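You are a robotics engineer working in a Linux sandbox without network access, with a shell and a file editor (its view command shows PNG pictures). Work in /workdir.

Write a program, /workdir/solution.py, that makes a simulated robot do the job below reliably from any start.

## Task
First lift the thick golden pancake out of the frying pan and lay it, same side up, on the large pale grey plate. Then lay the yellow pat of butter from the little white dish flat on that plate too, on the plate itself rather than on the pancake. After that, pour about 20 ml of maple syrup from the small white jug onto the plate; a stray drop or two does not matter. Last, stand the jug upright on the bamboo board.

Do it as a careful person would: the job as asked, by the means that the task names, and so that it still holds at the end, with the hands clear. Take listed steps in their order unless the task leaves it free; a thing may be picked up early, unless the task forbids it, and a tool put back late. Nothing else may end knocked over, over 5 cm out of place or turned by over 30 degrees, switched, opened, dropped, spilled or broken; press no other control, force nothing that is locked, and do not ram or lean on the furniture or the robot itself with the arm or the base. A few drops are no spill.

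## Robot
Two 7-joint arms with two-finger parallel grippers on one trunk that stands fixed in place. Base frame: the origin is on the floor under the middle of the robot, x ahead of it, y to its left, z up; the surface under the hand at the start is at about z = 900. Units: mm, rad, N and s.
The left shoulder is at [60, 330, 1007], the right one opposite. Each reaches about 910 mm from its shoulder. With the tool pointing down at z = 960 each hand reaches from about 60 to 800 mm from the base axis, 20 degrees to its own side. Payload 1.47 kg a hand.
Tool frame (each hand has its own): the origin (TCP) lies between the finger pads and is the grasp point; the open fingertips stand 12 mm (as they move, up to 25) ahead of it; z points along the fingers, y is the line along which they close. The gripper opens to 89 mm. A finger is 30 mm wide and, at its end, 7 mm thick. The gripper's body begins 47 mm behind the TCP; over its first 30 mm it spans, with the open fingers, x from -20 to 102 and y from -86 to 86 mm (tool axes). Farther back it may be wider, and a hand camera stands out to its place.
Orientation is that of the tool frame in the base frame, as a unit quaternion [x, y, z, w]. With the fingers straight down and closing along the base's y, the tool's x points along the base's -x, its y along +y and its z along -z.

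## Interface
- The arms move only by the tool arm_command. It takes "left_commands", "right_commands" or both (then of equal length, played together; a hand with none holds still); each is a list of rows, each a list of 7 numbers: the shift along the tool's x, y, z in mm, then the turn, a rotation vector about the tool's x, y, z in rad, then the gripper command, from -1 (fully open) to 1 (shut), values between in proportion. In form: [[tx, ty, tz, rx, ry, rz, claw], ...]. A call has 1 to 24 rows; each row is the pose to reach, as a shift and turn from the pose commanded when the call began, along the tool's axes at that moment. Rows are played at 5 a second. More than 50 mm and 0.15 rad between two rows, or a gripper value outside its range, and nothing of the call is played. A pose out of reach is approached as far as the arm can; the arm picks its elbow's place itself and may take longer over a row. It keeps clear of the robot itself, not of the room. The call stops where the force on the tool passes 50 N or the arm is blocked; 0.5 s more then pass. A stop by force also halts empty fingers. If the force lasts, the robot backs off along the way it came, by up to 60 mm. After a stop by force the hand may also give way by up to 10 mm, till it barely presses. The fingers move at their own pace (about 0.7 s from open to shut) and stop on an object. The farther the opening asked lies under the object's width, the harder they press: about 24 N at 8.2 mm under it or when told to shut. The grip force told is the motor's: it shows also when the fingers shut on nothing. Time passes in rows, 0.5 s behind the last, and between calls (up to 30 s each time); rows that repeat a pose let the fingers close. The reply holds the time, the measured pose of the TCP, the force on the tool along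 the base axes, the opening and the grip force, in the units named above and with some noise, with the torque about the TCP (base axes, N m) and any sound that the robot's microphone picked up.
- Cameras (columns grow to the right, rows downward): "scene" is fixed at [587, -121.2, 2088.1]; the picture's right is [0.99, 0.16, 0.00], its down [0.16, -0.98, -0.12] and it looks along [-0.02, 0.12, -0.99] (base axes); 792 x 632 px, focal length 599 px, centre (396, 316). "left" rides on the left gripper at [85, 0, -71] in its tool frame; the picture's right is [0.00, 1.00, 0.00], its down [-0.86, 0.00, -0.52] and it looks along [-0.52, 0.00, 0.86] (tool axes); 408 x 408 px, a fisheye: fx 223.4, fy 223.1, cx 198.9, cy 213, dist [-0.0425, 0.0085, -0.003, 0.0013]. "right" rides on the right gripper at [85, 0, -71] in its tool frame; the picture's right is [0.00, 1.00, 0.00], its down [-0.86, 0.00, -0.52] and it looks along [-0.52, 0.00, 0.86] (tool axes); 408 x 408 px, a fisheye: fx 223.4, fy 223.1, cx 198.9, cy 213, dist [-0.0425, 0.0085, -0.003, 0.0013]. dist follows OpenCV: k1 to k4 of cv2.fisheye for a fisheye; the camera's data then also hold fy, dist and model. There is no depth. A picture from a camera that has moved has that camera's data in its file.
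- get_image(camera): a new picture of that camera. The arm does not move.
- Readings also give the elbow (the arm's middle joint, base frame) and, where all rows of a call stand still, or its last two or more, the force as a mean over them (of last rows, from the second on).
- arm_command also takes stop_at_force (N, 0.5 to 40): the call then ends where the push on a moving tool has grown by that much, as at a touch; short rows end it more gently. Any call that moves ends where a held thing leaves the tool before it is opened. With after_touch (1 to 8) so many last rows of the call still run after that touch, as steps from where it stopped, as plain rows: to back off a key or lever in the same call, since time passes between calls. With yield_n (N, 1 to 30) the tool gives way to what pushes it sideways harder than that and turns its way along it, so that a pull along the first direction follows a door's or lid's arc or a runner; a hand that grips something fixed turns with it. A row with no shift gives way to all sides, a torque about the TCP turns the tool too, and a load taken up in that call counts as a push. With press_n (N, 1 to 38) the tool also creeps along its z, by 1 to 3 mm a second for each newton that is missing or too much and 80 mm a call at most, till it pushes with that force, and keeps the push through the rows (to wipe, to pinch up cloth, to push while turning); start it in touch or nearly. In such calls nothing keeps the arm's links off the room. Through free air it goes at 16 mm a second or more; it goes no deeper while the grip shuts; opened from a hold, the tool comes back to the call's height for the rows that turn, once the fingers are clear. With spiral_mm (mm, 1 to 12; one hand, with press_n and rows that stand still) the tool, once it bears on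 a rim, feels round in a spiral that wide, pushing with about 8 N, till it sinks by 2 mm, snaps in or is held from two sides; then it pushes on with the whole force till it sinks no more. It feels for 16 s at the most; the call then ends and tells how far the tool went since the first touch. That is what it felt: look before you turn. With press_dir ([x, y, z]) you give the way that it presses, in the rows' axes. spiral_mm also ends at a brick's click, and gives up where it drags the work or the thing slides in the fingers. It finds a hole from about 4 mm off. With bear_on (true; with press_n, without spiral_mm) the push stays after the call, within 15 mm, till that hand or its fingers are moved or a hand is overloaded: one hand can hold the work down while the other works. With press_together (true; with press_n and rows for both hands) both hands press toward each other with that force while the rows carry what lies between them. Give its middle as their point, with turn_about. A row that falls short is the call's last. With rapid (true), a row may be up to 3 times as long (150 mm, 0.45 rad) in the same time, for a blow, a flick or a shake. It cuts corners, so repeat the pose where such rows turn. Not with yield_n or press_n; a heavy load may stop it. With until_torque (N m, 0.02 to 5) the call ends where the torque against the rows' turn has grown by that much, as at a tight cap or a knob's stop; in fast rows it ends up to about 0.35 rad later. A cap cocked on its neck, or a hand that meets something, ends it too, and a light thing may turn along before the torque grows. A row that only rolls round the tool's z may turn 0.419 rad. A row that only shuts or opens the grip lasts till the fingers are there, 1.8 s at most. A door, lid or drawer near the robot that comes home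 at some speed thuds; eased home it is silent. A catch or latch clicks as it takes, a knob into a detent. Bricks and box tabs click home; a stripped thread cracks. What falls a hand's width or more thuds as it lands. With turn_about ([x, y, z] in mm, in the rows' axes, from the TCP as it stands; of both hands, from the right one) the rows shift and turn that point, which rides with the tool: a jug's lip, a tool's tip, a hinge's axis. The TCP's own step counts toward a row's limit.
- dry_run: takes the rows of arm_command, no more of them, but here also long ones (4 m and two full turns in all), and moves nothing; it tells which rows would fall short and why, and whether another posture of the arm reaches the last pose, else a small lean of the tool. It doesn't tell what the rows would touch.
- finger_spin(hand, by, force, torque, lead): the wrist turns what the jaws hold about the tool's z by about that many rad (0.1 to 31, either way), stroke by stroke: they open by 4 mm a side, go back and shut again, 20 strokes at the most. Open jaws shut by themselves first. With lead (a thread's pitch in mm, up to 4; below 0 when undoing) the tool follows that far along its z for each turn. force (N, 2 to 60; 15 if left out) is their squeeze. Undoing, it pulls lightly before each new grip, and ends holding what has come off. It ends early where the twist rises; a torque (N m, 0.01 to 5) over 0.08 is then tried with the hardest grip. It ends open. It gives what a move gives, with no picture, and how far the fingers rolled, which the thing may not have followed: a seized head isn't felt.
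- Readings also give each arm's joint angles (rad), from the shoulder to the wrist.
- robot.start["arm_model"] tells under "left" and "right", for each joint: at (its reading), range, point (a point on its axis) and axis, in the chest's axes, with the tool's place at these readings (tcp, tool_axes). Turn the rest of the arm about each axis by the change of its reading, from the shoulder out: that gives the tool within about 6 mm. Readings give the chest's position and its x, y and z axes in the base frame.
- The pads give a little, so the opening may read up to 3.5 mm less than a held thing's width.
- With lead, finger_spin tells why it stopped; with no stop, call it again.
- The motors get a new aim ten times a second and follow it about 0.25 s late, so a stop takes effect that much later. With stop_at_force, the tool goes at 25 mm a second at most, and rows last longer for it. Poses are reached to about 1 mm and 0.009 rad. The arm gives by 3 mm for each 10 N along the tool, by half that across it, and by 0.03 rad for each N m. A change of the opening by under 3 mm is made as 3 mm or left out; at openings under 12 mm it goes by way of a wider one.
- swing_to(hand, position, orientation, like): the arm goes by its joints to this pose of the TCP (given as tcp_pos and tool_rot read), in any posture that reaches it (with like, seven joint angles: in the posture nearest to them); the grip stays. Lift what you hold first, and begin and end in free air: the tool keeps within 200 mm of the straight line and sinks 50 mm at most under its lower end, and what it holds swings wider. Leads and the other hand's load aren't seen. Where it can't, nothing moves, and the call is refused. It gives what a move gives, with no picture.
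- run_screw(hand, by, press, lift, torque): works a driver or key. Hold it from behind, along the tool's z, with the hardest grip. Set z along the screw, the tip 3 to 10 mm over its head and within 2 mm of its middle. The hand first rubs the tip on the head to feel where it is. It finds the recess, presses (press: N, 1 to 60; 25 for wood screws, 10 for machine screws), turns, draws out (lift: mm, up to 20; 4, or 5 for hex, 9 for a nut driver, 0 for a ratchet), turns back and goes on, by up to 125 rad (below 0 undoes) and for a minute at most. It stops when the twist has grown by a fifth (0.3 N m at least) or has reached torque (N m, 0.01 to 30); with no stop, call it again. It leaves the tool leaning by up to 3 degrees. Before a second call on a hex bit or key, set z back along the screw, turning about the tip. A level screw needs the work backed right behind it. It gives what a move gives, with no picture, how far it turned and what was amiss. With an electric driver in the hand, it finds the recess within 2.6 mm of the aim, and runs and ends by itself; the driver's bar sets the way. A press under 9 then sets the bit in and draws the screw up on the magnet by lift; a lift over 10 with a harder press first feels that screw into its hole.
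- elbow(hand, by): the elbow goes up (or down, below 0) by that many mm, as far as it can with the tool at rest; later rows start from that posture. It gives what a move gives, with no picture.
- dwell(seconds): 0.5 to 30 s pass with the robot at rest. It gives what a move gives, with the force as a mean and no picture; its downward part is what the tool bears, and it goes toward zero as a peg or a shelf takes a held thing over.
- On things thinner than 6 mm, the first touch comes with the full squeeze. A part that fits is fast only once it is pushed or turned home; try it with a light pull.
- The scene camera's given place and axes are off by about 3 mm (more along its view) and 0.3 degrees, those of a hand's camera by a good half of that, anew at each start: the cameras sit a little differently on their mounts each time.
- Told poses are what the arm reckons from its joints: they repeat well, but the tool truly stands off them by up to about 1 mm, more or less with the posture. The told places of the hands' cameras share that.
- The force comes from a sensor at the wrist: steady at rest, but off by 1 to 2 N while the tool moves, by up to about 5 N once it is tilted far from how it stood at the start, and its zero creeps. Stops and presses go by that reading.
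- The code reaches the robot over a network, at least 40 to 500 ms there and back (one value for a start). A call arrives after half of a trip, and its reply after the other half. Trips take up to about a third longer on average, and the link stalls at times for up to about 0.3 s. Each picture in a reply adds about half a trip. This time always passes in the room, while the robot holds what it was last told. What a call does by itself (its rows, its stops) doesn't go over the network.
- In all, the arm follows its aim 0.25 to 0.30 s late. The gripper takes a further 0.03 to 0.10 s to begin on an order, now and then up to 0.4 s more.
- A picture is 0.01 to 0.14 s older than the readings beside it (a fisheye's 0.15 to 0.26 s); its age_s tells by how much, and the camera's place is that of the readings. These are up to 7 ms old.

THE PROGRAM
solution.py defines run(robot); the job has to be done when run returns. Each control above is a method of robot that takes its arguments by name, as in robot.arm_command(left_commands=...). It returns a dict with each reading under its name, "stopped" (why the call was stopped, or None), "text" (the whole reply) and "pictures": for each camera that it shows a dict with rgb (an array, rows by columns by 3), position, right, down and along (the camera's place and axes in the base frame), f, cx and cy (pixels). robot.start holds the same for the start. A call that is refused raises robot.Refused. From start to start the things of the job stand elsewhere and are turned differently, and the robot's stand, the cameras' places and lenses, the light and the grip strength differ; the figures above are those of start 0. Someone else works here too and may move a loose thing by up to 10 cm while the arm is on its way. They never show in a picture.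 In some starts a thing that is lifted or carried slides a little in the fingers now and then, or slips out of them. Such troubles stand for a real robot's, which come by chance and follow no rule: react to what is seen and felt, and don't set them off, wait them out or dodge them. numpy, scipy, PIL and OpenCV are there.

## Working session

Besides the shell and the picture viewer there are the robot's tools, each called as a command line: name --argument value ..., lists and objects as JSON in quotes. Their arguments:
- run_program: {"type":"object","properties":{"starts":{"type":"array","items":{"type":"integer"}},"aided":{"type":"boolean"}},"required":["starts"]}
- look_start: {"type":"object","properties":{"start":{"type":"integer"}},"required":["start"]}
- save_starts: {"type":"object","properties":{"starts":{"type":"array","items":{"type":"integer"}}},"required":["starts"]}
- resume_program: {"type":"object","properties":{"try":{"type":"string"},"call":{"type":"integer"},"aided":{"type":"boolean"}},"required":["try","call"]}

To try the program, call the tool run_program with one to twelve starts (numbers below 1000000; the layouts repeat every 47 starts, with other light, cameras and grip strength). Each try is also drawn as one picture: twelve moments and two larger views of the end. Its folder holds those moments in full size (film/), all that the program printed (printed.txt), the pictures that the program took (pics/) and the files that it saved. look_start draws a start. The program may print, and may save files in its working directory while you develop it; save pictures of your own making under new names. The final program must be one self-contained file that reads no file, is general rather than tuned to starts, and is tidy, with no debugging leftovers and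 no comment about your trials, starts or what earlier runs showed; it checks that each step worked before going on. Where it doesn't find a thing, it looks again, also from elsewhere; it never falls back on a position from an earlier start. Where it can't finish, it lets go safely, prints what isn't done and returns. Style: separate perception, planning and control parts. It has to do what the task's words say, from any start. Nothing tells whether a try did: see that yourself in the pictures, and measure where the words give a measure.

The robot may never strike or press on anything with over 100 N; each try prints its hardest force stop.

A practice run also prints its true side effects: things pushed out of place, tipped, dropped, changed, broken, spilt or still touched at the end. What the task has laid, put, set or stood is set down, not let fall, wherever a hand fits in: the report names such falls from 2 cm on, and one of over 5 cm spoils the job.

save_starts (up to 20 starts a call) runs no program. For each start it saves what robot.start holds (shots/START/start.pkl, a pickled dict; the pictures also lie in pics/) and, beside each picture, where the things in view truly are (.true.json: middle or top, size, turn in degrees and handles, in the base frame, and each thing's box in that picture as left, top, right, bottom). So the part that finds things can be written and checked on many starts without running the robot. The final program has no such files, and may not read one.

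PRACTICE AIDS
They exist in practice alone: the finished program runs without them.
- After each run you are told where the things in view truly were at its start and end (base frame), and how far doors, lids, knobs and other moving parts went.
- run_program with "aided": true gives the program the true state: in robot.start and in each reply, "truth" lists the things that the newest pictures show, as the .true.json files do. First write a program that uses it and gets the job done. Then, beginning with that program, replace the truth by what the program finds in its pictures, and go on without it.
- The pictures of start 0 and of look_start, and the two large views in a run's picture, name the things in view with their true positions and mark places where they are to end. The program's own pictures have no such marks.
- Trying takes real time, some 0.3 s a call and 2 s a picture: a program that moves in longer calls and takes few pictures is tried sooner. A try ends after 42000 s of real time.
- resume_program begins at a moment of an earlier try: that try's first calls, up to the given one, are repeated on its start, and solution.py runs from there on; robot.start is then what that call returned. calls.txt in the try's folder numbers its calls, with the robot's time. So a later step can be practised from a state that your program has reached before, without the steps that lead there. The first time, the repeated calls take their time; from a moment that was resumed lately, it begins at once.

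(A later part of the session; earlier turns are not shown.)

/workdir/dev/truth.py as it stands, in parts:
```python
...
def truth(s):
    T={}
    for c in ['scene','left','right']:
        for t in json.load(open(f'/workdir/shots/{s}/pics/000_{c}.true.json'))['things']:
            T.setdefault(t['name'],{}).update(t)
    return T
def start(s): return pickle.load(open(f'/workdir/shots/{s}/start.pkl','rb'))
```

run_program --starts '[0,1,2,3]' --aided true

```text
start 0: the program ran to its end; ended at 18 s after 15 calls; force stops 0; side effects: butter is still touched; picture: runs/011_start0/film.png
truly, at the start (base frame, mm): golden pancake middle [749.0, 359.0, 960.0]; serving plate middle [374.0, 162.0, 912.0], turned 180.0 degrees; butter pat middle [370.0, 350.0, 914.0]; syrup jug middle [439.0, -214.0, 940.0], turned -90.0 degrees; bamboo board top [662.0, -160.0, 918.0], turned -90.0 degrees; bamboo board middle [662.0, -160.0, 909.0], turned -90.0 degrees; top kitchen unit drawer middle [497.0, -92.0, 778.0], slid to 0.0 (shut 0.0, open 475.0); fork middle [650.0, -202.0, 929.0], turned -2.0 degrees; butter dish middle [370.0, 350.0, 910.0], turned -90.0 degrees; spoon middle [650.0, -245.0, 927.0], turned 1.0 degrees
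truly, at the end (base frame, mm): golden pancake middle [749.0, 359.0, 960.0]; serving plate middle [374.0, 162.0, 912.0], turned 180.0 degrees; butter pat middle [373.0, 330.0, 921.0]; syrup jug middle [439.0, -214.0, 940.0], turned -90.0 degrees; bamboo board top [662.0, -160.0, 918.0], turned -90.0 degrees; butter dish middle [370.0, 350.0, 910.0], turned -90.0 degrees; oven temperature dial middle [237.0, 315.0, 806.0], turned to 0.0 degrees (shut 0.0, open 260.0); front right knob middle [577.0, 365.0, 916.0], turned to 0.0 degrees (shut 0.0, open 160.0); back right knob middle [577.0, 445.0, 916.0], turned to 0.0 degrees (shut 0.0, open 160.0); back left knob middle [577.0, 525.0, 916.0], turned to 0.0 degrees (shut 0.0, open 160.0); front left knob middle [577.0, 605.0, 916.0], turned to 0.0 degrees (shut 0.0, open 160.0); small dark pancake middle [592.0, -528.0, 929.0]; oven mode dial middle [237.0, 655.0, 806.0], turned to 0.0 degrees (shut 0.0, open 270.0); cooling rack middle [650.0, -525.0, 908.0], turned -88.0 degrees; spoon middle [650.0, -245.0, 927.0], turned 1.0 degrees; large dark pancake middle [706.0, -522.0, 931.0]
truly, parts that move: top kitchen unit drawer slides from 0 (shut) to 475 (open) mm: 0 at the start, 0 to 0 on the way, 0 at the end; front right knob turns from 0 (shut) to 160 (open) degrees: 0 at the start, 0 to 0 on the way, 0 at the end; back right knob turns from 0 (shut) to 160 (open) degrees: 0 at the start, 0 to 0 on the way, 0 at the end; back left knob turns from 0 (shut) to 160 (open) degrees: 0 at the start, 0 to 0 on the way, 0 at the end; oven temperature dial turns from 0 (shut) to 260 (open) degrees: 0 at the start, 0 to 0 on the way, 0 at the end; front left knob turns from 0 (shut) to 160 (open) degrees: 0 at the start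, 0 to 0 on the way, 0 at the end; oven mode dial turns from 0 (shut) to 270 (open) degrees: 0 at the start, 0 to 0 on the way, 0 at the end
g1.5 12.7 [369.6, 350.5, 943.1] F [0.2, -0.3, 0.1] gap 20.7 0.2 | ([370.0, 350.0, 914.0], [914.0, 914.0, 914.0, 914.0], 919.0)
lift 14.2 [370.2, 349.8, 954.1] F [0.0, 0.0, 0.1] gap 20.7 0.1 | ([372.0, 344.0, 919.0], [921.0, 916.0, 916.0, 921.0], 929.0)
open 16.6 [370.0, 350.0, 942.6] F [0.2, 0.4, 0.0] gap 33.9 0.0 | ([371.0, 343.0, 914.0], [914.0, 914.0, 914.0, 914.0], 919.0)
up 18.3 [370.2, 350.0, 957.1] F [0.2, 0.0, -0.3] gap 33.9 0.1 | ([372.0, 332.0, 921.0], [928.0, 913.0, 914.0, 928.0], 932.0)

start 1: the program ran to its end; ended at 65 s after 51 calls; force stops 0; side effects: none; picture: runs/011_start1/film.png
truly, at the start (base frame, mm): golden pancake middle [799.0, 359.0, 960.0]; serving plate middle [440.0, 150.0, 912.0], turned -90.0 degrees; butter pat middle [420.0, 350.0, 914.0]; syrup jug middle [420.0, -37.0, 940.0], turned -50.0 degrees; bamboo board top [712.0, -160.0, 918.0], turned -90.0 degrees; butter dish middle [420.0, 350.0, 910.0], turned -90.0 degrees
truly, at the end (base frame, mm): golden pancake middle [799.0, 359.0, 960.0]; serving plate middle [440.0, 150.0, 912.0], turned -90.0 degrees; butter pat middle [419.0, 350.0, 914.0]; syrup jug middle [420.0, -37.0, 940.0], turned -50.0 degrees; bamboo board top [712.0, -160.0, 918.0], turned -90.0 degrees; butter dish middle [420.0, 350.0, 910.0], turned -90.0 degrees; front right knob middle [627.0, 365.0, 916.0], turned to 0.0 degrees (shut 0.0, open 160.0); back right knob middle [627.0, 445.0, 916.0], turned to 0.0 degrees (shut 0.0, open 160.0); back left knob middle [627.0, 525.0, 916.0], turned to 0.0 degrees (shut 0.0, open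 160.0); front left knob middle [627.0, 605.0, 916.0], turned to 0.0 degrees (shut 0.0, open 160.0); small dark pancake middle [642.0, -528.0, 929.0]; cooling rack middle [700.0, -525.0, 908.0], turned -88.0 degrees; frying pan middle [892.0, 343.0, 977.0], turned -4.0 degrees
truly, parts that move: front right knob turns from 0 (shut) to 160 (open) degrees: 0 at the start, 0 to 0 on the way, 0 at the end; back right knob turns from 0 (shut) to 160 (open) degrees: 0 at the start, 0 to 0 on the way, 0 at the end; oven temperature dial turns from 0 (shut) to 260 (open) degrees: 0 at the start, 0 to 0 on the way, 0 at the end; back left knob turns from 0 (shut) to 160 (open) degrees: 0 at the start, 0 to 0 on the way, 0 at the end; front left knob turns from 0 (shut) to 160 (open) degrees: 0 at the start, 0 to 0 on the way, 0 at the end; oven mode dial turns from 0 (shut) to 270 (open) degrees: 0 at the start, 0 to 0 on the way, 0 at the end
g3 14.7 [415.5, 350.0, 944.9] F [0.5, 0.1, 0.3] gap 21.8 0.8 | ([420.0, 350.0, 914.0], [914.0, 914.0, 914.0, 914.0], 919.0)
lift 16.9 [415.5, 348.6, 957.3] F [0.3, -0.2, -0.2] gap 21.8 0.1 | ([417.0, 349.0, 926.0], [921.0, 921.0, 931.0, 931.0], 939.0)
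open 20.4 [415.1, 349.9, 944.3] F [0.1, -0.1, 0.0] gap 33.7 0.1 | ([420.0, 350.0, 914.0], [914.0, 914.0, 914.0, 914.0], 919.0)
up 22.9 [415.8, 349.3, 959.9] F [0.4, -0.2, -0.1] gap 33.7 0.1 | ([420.0, 350.0, 914.0], [914.0, 914.0, 914.0, 914.0], 919.0)
g5 28.7 [415.8, 349.1, 943.4] F [0.5, -0.2, 0.2] gap 20.7 1.3 | ([420.0, 350.0, 914.0], [914.0, 914.0, 914.0, 914.0], 919.0)
lift 30.8 [415.1, 349.8, 954.9] F [0.5, 0.0, 0.1] gap 20.7 0.2 | ([420.0, 350.0, 925.0], [922.0, 922.0, 927.0, 927.0], 932.0)
open 34.3 [415.5, 349.2, 942.0] F [0.4, 0.0, 0.0] gap 34.0 0.1 | ([419.0, 350.0, 914.0], [914.0, 914.0, 914.0, 914.0], 919.0)
up 36.7 [415.6, 349.4, 958.3] F [0.0, 0.1, -0.1] gap 34.0 0.0 | ([419.0, 350.0, 914.0], [914.0, 914.0, 914.0, 914.0], 919.0)
g7 42.3 [414.5, 349.6, 941.0] F [0.3, 0.0, -0.2] gap 21.1 1.0 | ([419.0, 350.0, 914.0], [914.0, 914.0, 914.0, 914.0], 919.0)
lift 44.4 [414.4, 349.4, 952.9] F [0.2, -0.2, -0.5] gap 21.1 0.6 | ([419.0, 350.0, 925.0], [928.0, 928.0, 923.0, 923.0], 932.0)
open 48.0 [414.1, 349.6, 940.4] F [-0.1, -0.1, 0.2] gap 34.3 0.0 | ([419.0, 350.0, 914.0], [914.0, 914.0, 914.0, 914.0], 919.0)
up 50.5 [415.0, 349.1, 956.2] F [0.4, -0.4, -0.1] gap 34.3 0.0 | ([419.0, 350.0, 914.0], [914.0, 914.0, 914.0, 914.0], 919.0)
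g9 56.1 [414.5, 349.8, 938.1] F [0.4, 0.2, 0.1] gap 21.8 1.6 | ([419.0, 350.0, 914.0], [914.0, 914.0, 914.0, 914.0], 919.0)
lift 58.5 [414.6, 349.3, 951.0] F [0.0, 0.1, -0.4] gap 21.8 0.8 | ([419.0, 350.0, 926.0], [927.0, 927.0, 927.0, 927.0], 932.0)
open 62.0 [414.6, 349.7, 938.5] F [0.2, 0.3, -0.3] gap 33.7 0.0 | ([419.0, 350.0, 914.0], [914.0, 914.0, 914.0, 914.0], 919.0)
up 64.5 [414.2, 349.6, 954.6] F [0.1, 0.0, -0.3] gap 33.7 0.1 | ([419.0, 350.0, 914.0], [914.0, 914.0, 914.0, 914.0], 919.0)

start 2: the program ran to its end; ended at 42 s after 27 calls; force stops 0; side effects: none; picture: runs/011_start2/film.png
truly, at the start (base frame, mm): golden pancake middle [749.0, 359.0, 960.0]; serving plate middle [350.0, 107.0, 912.0], turned 177.0 degrees; butter pat middle [370.0, 350.0, 914.0]; syrup jug middle [318.0, -138.0, 940.0], turned 47.0 degrees; bamboo board top [662.0, -160.0, 918.0], turned -90.0 degrees; butter dish middle [370.0, 350.0, 910.0], turned -90.0 degrees; bamboo board middle [662.0, -160.0, 909.0], turned -90.0 degrees; fork middle [650.0, -202.0, 929.0], turned -2.0 degrees; spoon middle [650.0, -245.0, 927.0], turned 1.0 degrees; top kitchen unit drawer middle [497.0, -92.0, 778.0], slid to 0.0 (shut 0.0, open 475.0); front right knob middle [577.0, 365.0, 916.0], turned to 0.0 degrees (shut 0.0, open 160.0)
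truly, at the end (base frame, mm): golden pancake middle [749.0, 359.0, 960.0]; serving plate middle [350.0, 107.0, 912.0], turned 177.0 degrees; butter pat middle [370.0, 350.0, 914.0]; syrup jug middle [318.0, -138.0, 940.0], turned 47.0 degrees; bamboo board top [662.0, -160.0, 918.0], turned -90.0 degrees; butter dish middle [370.0, 350.0, 910.0], turned -90.0 degrees; oven temperature dial middle [237.0, 315.0, 806.0], turned to 0.0 degrees (shut 0.0, open 260.0); front right knob middle [577.0, 365.0, 916.0], turned to 0.0 degrees (shut 0.0, open 160.0); back right knob middle [577.0, 445.0, 916.0], turned to 0.0 degrees (shut 0.0, open 160.0); back left knob middle [577.0, 525.0, 916.0], turned to 0.0 degrees (shut 0.0, open 160.0); front left knob middle [577.0, 605.0, 916.0], turned to 0.0 degrees (shut 0.0, open 160.0); small dark pancake middle [592.0, -528.0, 929.0]; oven mode dial middle [237.0, 655.0, 806.0], turned to 0.0 degrees (shut 0.0, open 270.0); cooling rack middle [650.0, -525.0, 908.0], turned -88.0 degrees; spoon middle [650.0, -245.0, 927.0], turned 1.0 degrees; large dark pancake middle [706.0, -522.0, 931.0]
truly, parts that move: top kitchen unit drawer slides from 0 (shut) to 475 (open) mm: 0 at the start, 0 to 0 on the way, 0 at the end; front right knob turns from 0 (shut) to 160 (open) degrees: 0 at the start, 0 to 0 on the way, 0 at the end; back right knob turns from 0 (shut) to 160 (open) degrees: 0 at the start, 0 to 0 on the way, 0 at the end; back left knob turns from 0 (shut) to 160 (open) degrees: 0 at the start, 0 to 0 on the way, 0 at the end; oven temperature dial turns from 0 (shut) to 260 (open) degrees: 0 at the start, 0 to 0 on the way, 0 at the end; front left knob turns from 0 (shut) to 160 (open) degrees: 0 at the start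, 0 to 0 on the way, 0 at the end; oven mode dial turns from 0 (shut) to 270 (open) degrees: 0 at the start, 0 to 0 on the way, 0 at the end
g4 16.2 [370.0, 349.5, 940.3] F [0.0, -0.5, -0.2] gap 32.7 0.1 | ([370.0, 350.0, 914.0], [914.0, 914.0, 914.0, 914.0], 919.0)
lift 18.6 [370.3, 350.4, 951.4] F [-0.2, -0.2, -0.6] gap 32.7 0.0 | ([370.0, 350.0, 914.0], [914.0, 914.0, 914.0, 914.0], 919.0)
open 22.3 [369.7, 350.1, 939.0] F [0.0, -0.2, -0.2] gap 46.0 0.1 | ([370.0, 350.0, 914.0], [913.0, 914.0, 914.0, 914.0], 919.0)
up 25.1 [370.3, 349.6, 954.3] F [-0.2, -0.2, -0.7] gap 46.0 0.0 | ([370.0, 350.0, 914.0], [913.0, 914.0, 914.0, 914.0], 919.0)
g9 31.6 [369.7, 350.3, 934.3] F [-0.2, -0.1, 0.2] gap 30.4 1.1 | ([370.0, 350.0, 914.0], [908.0, 914.0, 908.0, 914.0], 919.0)
lift 34.2 [370.2, 350.2, 946.7] F [-0.2, -0.6, -0.3] gap 30.4 0.1 | ([370.0, 350.0, 926.0], [921.0, 926.0, 921.0, 926.0], 932.0)
open 38.2 [370.2, 349.9, 934.9] F [-0.1, -0.2, -0.4] gap 46.4 0.0 | ([370.0, 350.0, 914.0], [908.0, 914.0, 908.0, 914.0], 919.0)
up 40.8 [370.3, 349.9, 949.6] F [0.2, -0.1, -0.3] gap 46.4 0.1 | ([370.0, 350.0, 914.0], [908.0, 914.0, 908.0, 914.0], 919.0)

start 3: the program ran to its end; ended at 66 s after 51 calls; force stops 0; side effects: none; picture: runs/011_start3/film.png
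truly, at the start (base frame, mm): golden pancake middle [749.0, 359.0, 960.0]; serving plate middle [390.0, 150.0, 912.0], turned -90.0 degrees; butter pat middle [370.0, 350.0, 914.0]; syrup jug middle [356.0, -111.0, 940.0], turned -16.0 degrees; bamboo board top [662.0, -160.0, 918.0], turned -90.0 degrees; butter dish middle [370.0, 350.0, 910.0], turned -90.0 degrees; oven temperature dial middle [237.0, 315.0, 806.0], turned to 0.0 degrees (shut 0.0, open 260.0); front right knob middle [577.0, 365.0, 916.0], turned to 0.0 degrees (shut 0.0, open 160.0); back right knob middle [577.0, 445.0, 916.0], turned to 0.0 degrees (shut 0.0, open 160.0)
truly, at the end (base frame, mm): golden pancake middle [749.0, 359.0, 960.0]; serving plate middle [390.0, 150.0, 912.0], turned -90.0 degrees; butter pat middle [369.0, 348.0, 914.0]; syrup jug middle [356.0, -111.0, 940.0], turned -16.0 degrees; bamboo board top [662.0, -160.0, 918.0], turned -90.0 degrees; butter dish middle [370.0, 350.0, 910.0], turned -90.0 degrees; front right knob middle [577.0, 365.0, 916.0], turned to 0.0 degrees (shut 0.0, open 160.0); back right knob middle [577.0, 445.0, 916.0], turned to 0.0 degrees (shut 0.0, open 160.0); back left knob middle [577.0, 525.0, 916.0], turned to 0.0 degrees (shut 0.0, open 160.0); front left knob middle [577.0, 605.0, 916.0], turned to 0.0 degrees (shut 0.0, open 160.0); small dark pancake middle [592.0, -528.0, 929.0]; cooling rack middle [650.0, -525.0, 908.0], turned -88.0 degrees; spoon middle [650.0, -245.0, 927.0], turned 1.0 degrees; frying pan middle [842.0, 343.0, 977.0], turned -4.0 degrees; large dark pancake middle [706.0, -522.0, 931.0]; fork middle [650.0, -202.0, 929.0], turned -2.0 degrees
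truly, parts that move: oven temperature dial turns from 0 (shut) to 260 (open) degrees: 0 at the start, 0 to 0 on the way, 0 at the end; front right knob turns from 0 (shut) to 160 (open) degrees: 0 at the start, 0 to 0 on the way, 0 at the end; back right knob turns from 0 (shut) to 160 (open) degrees: 0 at the start, 0 to 0 on the way, 0 at the end; back left knob turns from 0 (shut) to 160 (open) degrees: 0 at the start, 0 to 0 on the way, 0 at the end; front left knob turns from 0 (shut) to 160 (open) degrees: 0 at the start, 0 to 0 on the way, 0 at the end; oven mode dial turns from 0 (shut) to 270 (open) degrees: 0 at the start, 0 to 0 on the way, 0 at the end
g3 16.6 [370.3, 344.5, 944.8] F [0.3, 0.0, 0.8] gap 24.8 0.4 | ([370.0, 350.0, 914.0], [914.0, 914.0, 914.0, 914.0], 919.0)
lift 18.6 [370.6, 345.0, 956.7] F [-0.2, -0.1, -0.4] gap 24.4 0.3 | ([370.0, 350.0, 925.0], [928.0, 921.0, 921.0, 928.0], 931.0)
open 22.1 [371.0, 344.4, 944.3] F [-0.2, -0.3, 0.2] gap 37.7 0.1 | ([370.0, 349.0, 914.0], [914.0, 914.0, 914.0, 914.0], 919.0)
up 24.5 [370.0, 344.0, 959.3] F [-0.1, -0.2, -0.2] gap 37.7 0.0 | ([370.0, 349.0, 914.0], [914.0, 914.0, 914.0, 914.0], 919.0)
g5 30.1 [370.5, 343.7, 943.0] F [-0.2, -0.7, 0.6] gap 24.8 0.7 | ([370.0, 349.0, 914.0], [914.0, 914.0, 914.0, 914.0], 919.0)
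lift 32.1 [370.7, 343.0, 953.6] F [0.0, -0.2, 0.0] gap 24.8 0.5 | ([370.0, 349.0, 924.0], [925.0, 924.0, 924.0, 925.0], 930.0)
open 35.4 [370.1, 343.4, 943.1] F [-0.3, -0.2, 0.1] gap 37.9 0.1 | ([376.0, 349.0, 914.0], [914.0, 914.0, 914.0, 914.0], 919.0)
up 37.6 [370.8, 343.1, 956.5] F [-0.1, 0.1, 0.0] gap 37.9 0.1 | ([376.0, 349.0, 914.0], [914.0, 914.0, 914.0, 914.0], 919.0)
g7 43.4 [377.0, 343.0, 940.6] F [-0.2, 0.1, 1.1] gap 25.2 1.0 | ([376.0, 349.0, 914.0], [914.0, 914.0, 914.0, 913.0], 919.0)
lift 45.4 [376.7, 344.2, 952.5] F [-0.1, -0.1, 0.0] gap 25.2 0.8 | ([376.0, 350.0, 925.0], [925.0, 926.0, 926.0, 929.0], 931.0)
open 49.0 [376.5, 343.8, 941.0] F [-0.1, -0.2, -0.2] gap 37.9 0.0 | ([376.0, 350.0, 914.0], [914.0, 914.0, 914.0, 913.0], 919.0)
up 51.3 [376.9, 343.3, 954.9] F [-0.1, -0.1, -0.1] gap 38.4 0.0 | ([376.0, 350.0, 914.0], [914.0, 914.0, 914.0, 913.0], 919.0)
g9 57.3 [376.7, 345.2, 938.8] F [-0.3, 0.3, 0.3] gap 23.9 2.2 | ([376.0, 350.0, 914.0], [909.0, 914.0, 914.0, 918.0], 919.0)
lift 59.3 [377.6, 344.4, 950.1] F [-0.2, 0.0, -0.1] gap 23.7 1.4 | ([377.0, 349.0, 925.0], [925.0, 925.0, 925.0, 929.0], 930.0)
open 62.5 [376.6, 344.5, 937.9] F [0.3, 0.1, 0.2] gap 37.7 0.0 | ([369.0, 348.0, 914.0], [914.0, 914.0, 914.0, 918.0], 919.0)
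up 65.0 [376.4, 344.7, 953.7] F [-0.3, -0.1, 0.2] gap 37.7 0.0 | ([369.0, 348.0, 914.0], [914.0, 914.0, 914.0, 913.0], 919.0)
```

```bash
cd /workdir; for f in runs/011*/printed.txt; do echo $f; sed 's/\.0\b//g; s/F \[[^]]*\]//' $f; done
```

```text
runs/011_start0/printed.txt
g1.5 12.7 [369.6, 350.5, 943.1]  gap 20.7 0.2 | ([370, 350, 914], [914, 914, 914, 914], 919)
lift 14.2 [370.2, 349.8, 954.1]  gap 20.7 0.1 | ([372, 344, 919], [921, 916, 916, 921], 929)
open 16.6 [370, 350, 942.6]  gap 33.9 0 | ([371, 343, 914], [914, 914, 914, 914], 919)
up 18.3 [370.2, 350, 957.1]  gap 33.9 0.1 | ([372, 332, 921], [928, 913, 914, 928], 932)
runs/011_start1/printed.txt
g3 14.7 [415.5, 350, 944.9]  gap 21.8 0.8 | ([420, 350, 914], [914, 914, 914, 914], 919)
lift 16.9 [415.5, 348.6, 957.3]  gap 21.8 0.1 | ([417, 349, 926], [921, 921, 931, 931], 939)
open 20.4 [415.1, 349.9, 944.3]  gap 33.7 0.1 | ([420, 350, 914], [914, 914, 914, 914], 919)
up 22.9 [415.8, 349.3, 959.9]  gap 33.7 0.1 | ([420, 350, 914], [914, 914, 914, 914], 919)
g5 28.7 [415.8, 349.1, 943.4]  gap 20.7 1.3 | ([420, 350, 914], [914, 914, 914, 914], 919)
lift 30.8 [415.1, 349.8, 954.9]  gap 20.7 0.2 | ([420, 350, 925], [922, 922, 927, 927], 932)
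open 34.3 [415.5, 349.2, 942]  gap 34 0.1 | ([419, 350, 914], [914, 914, 914, 914], 919)
up 36.7 [415.6, 349.4, 958.3]  gap 34 0 | ([419, 350, 914], [914, 914, 914, 914], 919)
g7 42.3 [414.5, 349.6, 941]  gap 21.1 1 | ([419, 350, 914], [914, 914, 914, 914], 919)
lift 44.4 [414.4, 349.4, 952.9]  gap 21.1 0.6 | ([419, 350, 925], [928, 928, 923, 923], 932)
open 48 [414.1, 349.6, 940.4]  gap 34.3 0 | ([419, 350, 914], [914, 914, 914, 914], 919)
up 50.5 [415, 349.1, 956.2]  gap 34.3 0 | ([419, 350, 914], [914, 914, 914, 914], 919)
g9 56.1 [414.5, 349.8, 938.1]  gap 21.8 1.6 | ([419, 350, 914], [914, 914, 914, 914], 919)
lift 58.5 [414.6, 349.3, 951]  gap 21.8 0.8 | ([419, 350, 926], [927, 927, 927, 927], 932)
open 62 [414.6, 349.7, 938.5]  gap 33.7 0 | ([419, 350, 914], [914, 914, 914, 914], 919)
up 64.5 [414.2, 349.6, 954.6]  gap 33.7 0.1 | ([419, 350, 914], [914, 914, 914, 914], 919)
runs/011_start2/printed.txt
g4 16.2 [370, 349.5, 940.3]  gap 32.7 0.1 | ([370, 350, 914], [914, 914, 914, 914], 919)
lift 18.6 [370.3, 350.4, 951.4]  gap 32.7 0 | ([370, 350, 914], [914, 914, 914, 914], 919)
open 22.3 [369.7, 350.1, 939]  gap 46 0.1 | ([370, 350, 914], [913, 914, 914, 914], 919)
up 25.1 [370.3, 349.6, 954.3]  gap 46 0 | ([370, 350, 914], [913, 914, 914, 914], 919)
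g9 31.6 [369.7, 350.3, 934.3]  gap 30.4 1.1 | ([370, 350, 914], [908, 914, 908, 914], 919)
lift 34.2 [370.2, 350.2, 946.7]  gap 30.4 0.1 | ([370, 350, 926], [921, 926, 921, 926], 932)
open 38.2 [370.2, 349.9, 934.9]  gap 46.4 0 | ([370, 350, 914], [908, 914, 908, 914], 919)
up 40.8 [370.3, 349.9, 949.6]  gap 46.4 0.1 | ([370, 350, 914], [908, 914, 908, 914], 919)
runs/011_start3/printed.txt
g3 16.6 [370.3, 344.5, 944.8]  gap 24.8 0.4 | ([370, 350, 914], [914, 914, 914, 914], 919)
lift 18.6 [370.6, 345, 956.7]  gap 24.4 0.3 | ([370, 350, 925], [928, 921, 921, 928], 931)
open 22.1 [371, 344.4, 944.3]  gap 37.7 0.1 | ([370, 349, 914], [914, 914, 914, 914], 919)
up 24.5 [370, 344, 959.3]  gap 37.7 0 | ([370, 349, 914], [914, 914, 914, 914], 919)
g5 30.1 [370.5, 343.7, 943]  gap 24.8 0.7 | ([370, 349, 914], [914, 914, 914, 914], 919)
lift 32.1 [370.7, 343, 953.6]  gap 24.8 0.5 | ([370, 349, 924], [925, 924, 924, 925], 930)
open 35.4 [370.1, 343.4, 943.1]  gap 37.9 0.1 | ([376, 349, 914], [914, 914, 914, 914], 919)
up 37.6 [370.8, 343.1, 956.5]  gap 37.9 0.1 | ([376, 349, 914], [914, 914, 914, 914], 919)
g7 43.4 [377, 343, 940.6]  gap 25.2 1 | ([376, 349, 914], [914, 914, 914, 913], 919)
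lift 45.4 [376.7, 344.2, 952.5]  gap 25.2 0.8 | ([376, 350, 925], [925, 926, 926, 929], 931)
open 49 [376.5, 343.8, 941]  gap 37.9 0 | ([376, 350, 914], [914, 914, 914, 913], 919)
up 51.3 [376.9, 343.3, 954.9]  gap 38.4 0 | ([376, 350, 914], [914, 914, 914, 913], 919)
g9 57.3 [376.7, 345.2, 938.8]  gap 23.9 2.2 | ([376, 350, 914], [909, 914, 914, 918], 919)
lift 59.3 [377.6, 344.4, 950.1]  gap 23.7 1.4 | ([377, 349, 925], [925, 925, 925, 929], 930)
open 62.5 [376.6, 344.5, 937.9]  gap 37.7 0 | ([369, 348, 914], [914, 914, 914, 918], 919)
up 65 [376.4, 344.7, 953.7]  gap 37.7 0 | ([369, 348, 914], [914, 914, 914, 913], 919)
```

```bash
cd /workdir; ls; ls dev runs; cat dev/lib0.py; cat dev/cam.py; cat dev/truth.py
```

```text
dev
pics
runs
shots
solution.py
start0
dev:
cam.py
hull.py
jughull.py
lib0.py
mont.py
pm.py
pz.py
truth.py

runs:
003_start0
004_start0
005_start0
006_start0
007_start0
007_start47
008_start11
009_start11
010_start11
011_start0
011_start1
011_start2
011_start3
import pickle, numpy as np, cv2
from scipy.spatial.transform import Rotation as Rot
def frame(yaw, lean=0.0):
    """tool x toward yaw (horizontal), z down leaning toward yaw by lean"""
    s=np.array([np.cos(yaw),np.sin(yaw),0]);u=np.array([0,0,1.])
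    z=-u*np.cos(lean)+s*np.sin(lean);x=s*np.cos(lean)+u*np.sin(lean)
    return np.column_stack([x,np.cross(z,x),z])
class B:
    def __init__(s,robot):
        s.r=robot;s.last=robot.start;s.grip={'left':-1,'right':-1};s.n=0
    def pose(s,h): return np.array(s.last[h+'_tcp_pos']),Rot.from_quat(s.last[h+'_tool_rot']).as_matrix()
    def rows(s,h,p,R,step=40,turn=0.12):
        p0,R0=s.pose(h)
        if R is None:R=R0
        d=R0.T@(np.array(p,float)-p0);w=Rot.from_matrix(R0.T@R).as_rotvec()
        n=int(max(1,np.ceil(np.linalg.norm(d)/step),np.ceil(np.linalg.norm(w)/turn)))
        return [[*map(float,d*k/n),*map(float,w*k/n),s.grip[h]] for k in range(1,n+1)]
    def move(s,h,p,R=None,step=40,turn=0.12,**kw):
        while True:
            rows=s.rows(h,p,R,step,turn)
            s.last=s.r.arm_command(**{h+'_commands':rows[:24]},**kw)
            if s.last['stopped']: print('STOP',s.last['stopped'][:90]);return s.last
            if len(rows)<=24:return s.last
    def swing(s,h,p,R,like=None):
        kw={'like':like} if like is not None else {}
        s.last=s.r.swing_to(hand=h,position=list(map(float,p)),orientation=Rot.from_matrix(R).as_quat().tolist(),**kw)
        return s.last
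    def jaw(s,h,gap,n=1):
        s.grip[h]=float(np.clip(1-2*gap/89,-1,1))
        s.last=s.r.arm_command(**{h+'_commands':[[0]*6+[s.grip[h]]]*n});return s.last
    def pic(s,c,tag=''):
        o=s.r.get_image(camera=c);p=o['pictures'][c]
        p=dict(p);p['truth']=o.get('truth');p['read']={k:v for k,v in s.last.items() if k not in('pictures','text','truth')}
        pickle.dump(p,open(f'p{s.n:03d}_{c}_{tag}.pkl','wb'));s.n+=1
        return p
    def cam(s,h,target,yaw,lean,dist):
        R=frame(yaw,lean);c=np.array(target)-R@np.array([-.35,0,.937])*dist
        return c-R@np.array([85,0,-71]),R
def things(o):
    t=o['truth'];T={}
    if isinstance(t,dict): t=t.get('things',t)
    for x in t:T.setdefault(x['name'],{}).update(x)
    return T
def show(b,h,tag=''):
    o=b.last;print(tag,o['clock'],o[h+'_tcp_pos'],'F',o[h+'_force'],o[h+'_ft_torque'],'gap',o[h+'_finger_gap'],o[h+'_grasp_force'],(o['stopped'] or '')[:70],[l for l in o['text'].split('\n') if not l.startswith(('left','right','chest','clock','stopped'))] or '')
def leaned(yaw,lean,toward=0.):
    return Rot.from_rotvec(lean*np.array([np.sin(toward),-np.cos(toward),0])).as_matrix()@frame(yaw)
def ahead(g): return 12+np.sqrt(55**2-(g/2-8.9)**2)-42.04
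def tracer(b,h,n):
    def tr(tag):
        t=things(b.pic(h,tag)).get(n);o=b.last
        print(tag,o['clock'],o[h+'_tcp_pos'],'F',o[h+'_force'],'gap',o[h+'_finger_gap'],o[h+'_grasp_force'],'|',t and (t['centre'],[k[2] for k in t['corners']],t['top_z']));return t
    return tr
import numpy as np,cv2,pickle,glob,json
class View:
    def __init__(s,p):
        s.p=p;s.rgb=np.asarray(p['rgb']);s.c=np.array(p['position'],float)
        s.R=np.array([p['right'],p['down'],p['along']],float)
        s.f=np.array([p['f'],p.get('fy',p['f'])]);s.m=np.array([p['cx'],p['cy']]);s.k=p.get('dist') if p.get('model')=='fisheye' else None
    def proj(s,P):
        q=(np.asarray(P,float)-s.c)@s.R.T
        if s.k is None: return q[...,:2]/q[...,2:]*s.f+s.m
        r=np.hypot(q[...,0],q[...,1])+1e-9;t=np.arctan2(r,q[...,2]);k=s.k
        td=t*(1+k[0]*t**2+k[1]*t**4+k[2]*t**6+k[3]*t**8)
        return q[...,:2]*(td/r)[...,None]*s.f+s.m
    def ray(s,uv):
        q=(np.asarray(uv,float)-s.m)/s.f
        if s.k is None: d=np.concatenate([q,np.ones_like(q[...,:1])],-1)
        else:
            td=np.linalg.norm(q,axis=-1)+1e-9;t=td.copy();k=s.k
            for _ in range(10): t=td/(1+k[0]*t**2+k[1]*t**4+k[2]*t**6+k[3]*t**8)
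            d=np.concatenate([q*(np.sin(t)/td)[...,None],np.cos(t)[...,None]],-1)
        d=d@s.R;return d/np.linalg.norm(d,axis=-1,keepdims=True)
    def at(s,uv,z):
        d=s.ray(uv);return s.c+d*((z-s.c[2])/d[...,2])[...,None]
    def plane(s,o,a,b,half,res):
        g=np.arange(-half,half,res);A,Bq=np.meshgrid(g,g)
        P=np.array(o,float)+A[...,None]*np.array(a)+Bq[...,None]*np.array(b)
        uv=s.proj(P).astype(np.float32)
        return cv2.remap(s.rgb,uv[...,0],uv[...,1],cv2.INTER_CUBIC)[...,::-1].copy()
def grid(im,half,res,step=10):
    o=im.copy()
    for v in np.arange(-(half//step)*step,half,step):
        i=int(round((v+half)/res));c=(0,0,255) if v==0 else (255,200,0)
        cv2.line(o,(i,0),(i,im.shape[0]),c,1);cv2.line(o,(0,i),(im.shape[1],i),c,1)
    return cv2.addWeighted(o,.35,im,.65,0)
def load(pat): return [View(pickle.load(open(f,'rb'))) for f in sorted(glob.glob('/workdir/'+pat))]
def loadpng(f):
    p=json.load(open(f[:-4]+'.json'));p['rgb']=cv2.imread(f)[...,::-1].copy();return p
import json,pickle
def truth(s):
    T={}
    for c in ['scene','left','right']:
        for t in json.load(open(f'/workdir/shots/{s}/pics/000_{c}.true.json'))['things']:
            T.setdefault(t['name'],{}).update(t)
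    return T
def start(s): return pickle.load(open(f'/workdir/shots/{s}/start.pkl','rb'))
```

```bash
cd /workdir; sed -n '/^def run/,$p' solution.py; cat dev/pm.py dev/pz.py dev/mont.py; ls shots/0 shots/0/pics; cat shots/0/pics/000_scene.true.json | head -c 5000
```

```text
def run(robot):
    b=B(robot);h='left';tr=tracer(b,h,'butter pat');T=things(robot.start)
    mode={-214:0,-37:1,-138:2,-111:3}[int(T['syrup jug']['centre'][1])]
    b.swing('right',[400,-400,1200],frame(0),[0,0,0,1.4,0,1.4,0])
    b.swing('left',[400,350,1100],frame(0),[0,0,0,1.4,0,1.4,0])
    t=T['butter pat']
    lean,depths,gap,op=[(0,[1.5,3,4.5,6],21,34),(.7,[3,5,7,9],21,34),(0,[4,9],32.5,46),(.35,[3,5,7,9],25,38)][mode]
    b.jaw(h,op)
    for dep in depths:
        c=np.array(t['centre']);k=np.array(t['corners']);e=sorted([k[0]-k[3],k[0]-k[1]],key=np.linalg.norm)
        d=e[1] if mode<2 else e[0] if mode==3 else np.cross(k[0]-k[2],[0,0,1])
        d=d*np.sign(d[0])
        R=frame(np.arctan2(d[1],d[0]),lean)
        g=np.array([c[0],c[1],919-dep])-R@[-15*(lean>0),0,ahead(gap)]
        b.move(h,g+[0,0,20],R);b.move(h,g,R,step=4);b.move(h,g,R)
        b.jaw(h,gap);tr(f'g{dep}');b.move(h,g+[0,0,12],R,step=3);tr('lift');b.move(h,g,R,step=3);b.jaw(h,op);tr('open')
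        b.move(h,g+[0,0,15],R,step=3);t=tr('up')
        if t['top_z']>921:break
import sys
from cam import *;from mont import mont
fs=[f for p in sys.argv[3:] for f in sorted(glob.glob('/workdir/runs/'+p))]
mont([pickle.load(open(f,'rb'))['rgb'][...,::-1] if f.endswith('pkl') else cv2.imread(f) for f in fs],'/tmp/m.png',int(sys.argv[1]),float(sys.argv[2]),[f[14:] for f in fs])
import sys
from cam import *;from mont import mont
x0,y0,x1,y1=map(int,sys.argv[3].split(','))
fs=[f for p in sys.argv[4:] for f in sorted(glob.glob('/workdir/runs/'+p))]
mont([(pickle.load(open(f,'rb'))['rgb'][...,::-1] if f.endswith('pkl') else cv2.imread(f))[y0:y1,x0:x1] for f in fs],'/tmp/m.png',int(sys.argv[1]),float(sys.argv[2]),[f[14:] for f in fs])
import sys,cv2,numpy as np
def mont(files,out,cols=3,scale=1.0,labels=None):
    ims=[]
    for i,f in enumerate(files):
        im=cv2.imread(f) if isinstance(f,str) else f
        if scale!=1: im=cv2.resize(im,None,fx=scale,fy=scale,interpolation=cv2.INTER_AREA if scale<1 else cv2.INTER_CUBIC)
        im=im.copy()
        l=labels[i] if labels else (f[-28:] if isinstance(f,str) else str(i))
        cv2.putText(im,str(l),(4,14),0,0.45,(0,255,0),1)
        ims.append(im)
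    h=max(i.shape[0] for i in ims);w=max(i.shape[1] for i in ims)
    rows=(len(ims)+cols-1)//cols
    M=np.zeros((rows*h,cols*w,3),np.uint8)
    for i,im in enumerate(ims):
        M[i//cols*h:i//cols*h+im.shape[0],i%cols*w:i%cols*w+im.shape[1]]=im
    cv2.imwrite(out,M)
if __name__=='__main__':
    mont(sys.argv[4:],sys.argv[1],int(sys.argv[2]),float(sys.argv[3]))
shots/0:
pics
start.pkl

shots/0/pics:
000_left.json
000_left.png
000_left.true.json
000_right.json
000_right.png
000_right.true.json
000_scene.json
000_scene.png
000_scene.true.json
{"time_s": 0.0, "things": [{"name": "golden pancake", "centre": [749.0, 359.0, 960.0], "corners": [[783.0, 386.0, 950.0], [735.0, 399.0, 950.0], [709.0, 342.0, 972.0], [771.0, 317.0, 950.0]], "top_z": 977.0, "box": [493, 136, 536, 184]}, {"name": "serving plate", "centre": [374.0, 162.0, 912.0], "size": [234.0, 234.0, 25.0], "yaw": 180.0, "tilt": 0, "foot_top_z": [900.0, 925.0], "box": [254, 175, 371, 290]}, {"name": "butter pat", "centre": [370.0, 350.0, 914.0], "corners": [[384.0, 340.0, 914.0], [382.0, 362.0, 914.0], [356.0, 359.0, 914.0], [358.0, 338.0, 914.0]], "top_z": 919.0, "box": [320, 137, 334, 150]}, {"name": "syrup jug", "centre": [439.0, -214.0, 940.0], "size": [92.0, 60.0, 80.0], "yaw": -90.0, "tilt": 0, "foot_top_z": [900.0, 980.0], "handles": [[439.0, -256.0, 951.0]], "box": [295, 403, 328, 452]}, {"name": "bamboo board", "top": [662.0, -160.0, 918.0], "size": [480.0, 270.0], "yaw": -90.0}, {"name": "bamboo board", "centre": [662.0, -160.0, 909.0], "size": [500.0, 290.0, 18.0], "yaw": -90.0, "tilt": 0, "foot_top_z": [900.0, 918.0], "box": [335, 279, 522, 562]}, {"name": "top kitchen unit drawer", "centre": [497.0, -92.0, 778.0], "handles": [[252.0, -92.0, 796.0]], "moves": "slides", "axis": [-1.0, 0.0, 0.0], "now":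 0.0, "shut_open": [0.0, 475.0]}, {"name": "fork", "centre": [650.0, -202.0, 929.0], "size": [195.0, 25.0, 22.0], "yaw": -2.0, "tilt": 0, "foot_top_z": [918.0, 940.0], "handles": [[623.0, -201.0, 925.0]], "box": [371, 425, 474, 454]}, {"name": "butter dish", "centre": [370.0, 350.0, 910.0], "size": [100.0, 98.0, 20.0], "yaw": -90.0, "tilt": 0, "foot_top_z": [900.0, 920.0], "box": [302, 119, 351, 166]}, {"name": "spoon", "centre": [650.0, -245.0, 927.0], "size": [189.0, 39.0, 18.0], "yaw": 1.0, "tilt": 0, "foot_top_z": [918.0, 936.0], "handles": [[624.0, -246.0, 926.0]], "box": [369, 450, 468, 477]}]}
```

View /workdir/start0/pics/000_scene.png

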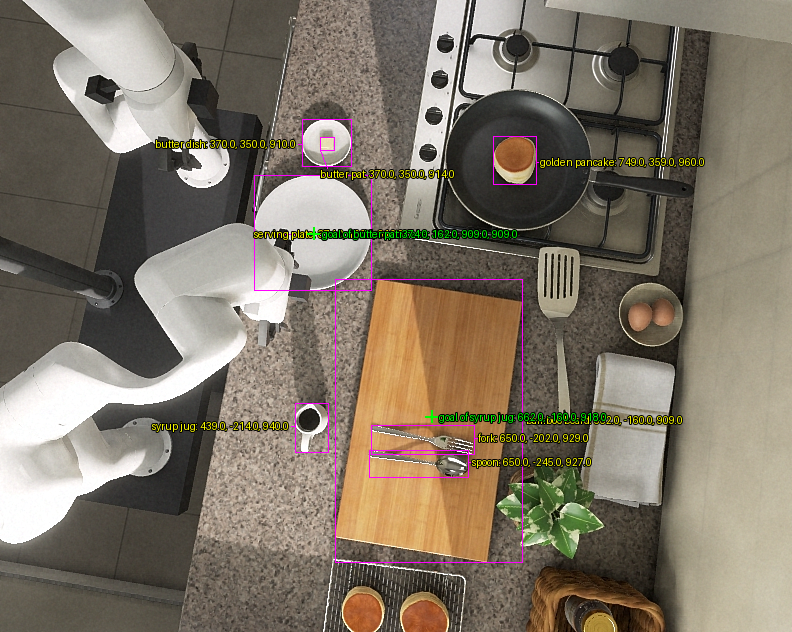

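```bash
cd /workdir/dev; python -c "
from truth import *
import numpy as np
for s in range(35):
    T=truth(s);st=start(s)
    f=lambda n:[int(v) for v in T[n]['centre'][:2]] if n in T else None
    print(s,'cake',f('golden pancake'),'plate',f('serving plate'),'butter',f('butter pat'),'jug',f('syrup jug'),T.get('syrup jug',{}).get('yaw'),'board',f('bamboo board'),'L',np.round(st['left_tcp_pos']).astype(int),'R',np.round(st['right_tcp_pos']).astype(int))
st=start(0);import json;print(json.dumps(st['arm_model']))
print([k for k in st])
"
```

```text
0 cake [749, 359] plate [374, 162] butter [370, 350] jug [439, -214] -90.0 board [662, -160] L [ 260  188 1298] R [ 392   -3 1169]Traceback (most recent call last):
  File "<string>", line 7, in <module>
    print(s,'cake',f('golden pancake'),'plate',f('serving plate'),'butter',f('butter pat'),'jug',f('syrup jug'),T.get('syrup jug',{}).get('yaw'),'board',f('bamboo board'),'L',np.round(st['left_tcp_pos']).astype(int),'R',np.round(st['right_tcp_pos']).astype(int))
                                                                                                                                                         ~^^^^^^^^^^^^^^^^
  File "<string>", line 6, in <lambda>
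    f=lambda n:[int(v) for v in T[n]['centre'][:2]] if n in T else None
                                ~~~~^^^^^^^^^^
KeyError: 'centre'
```

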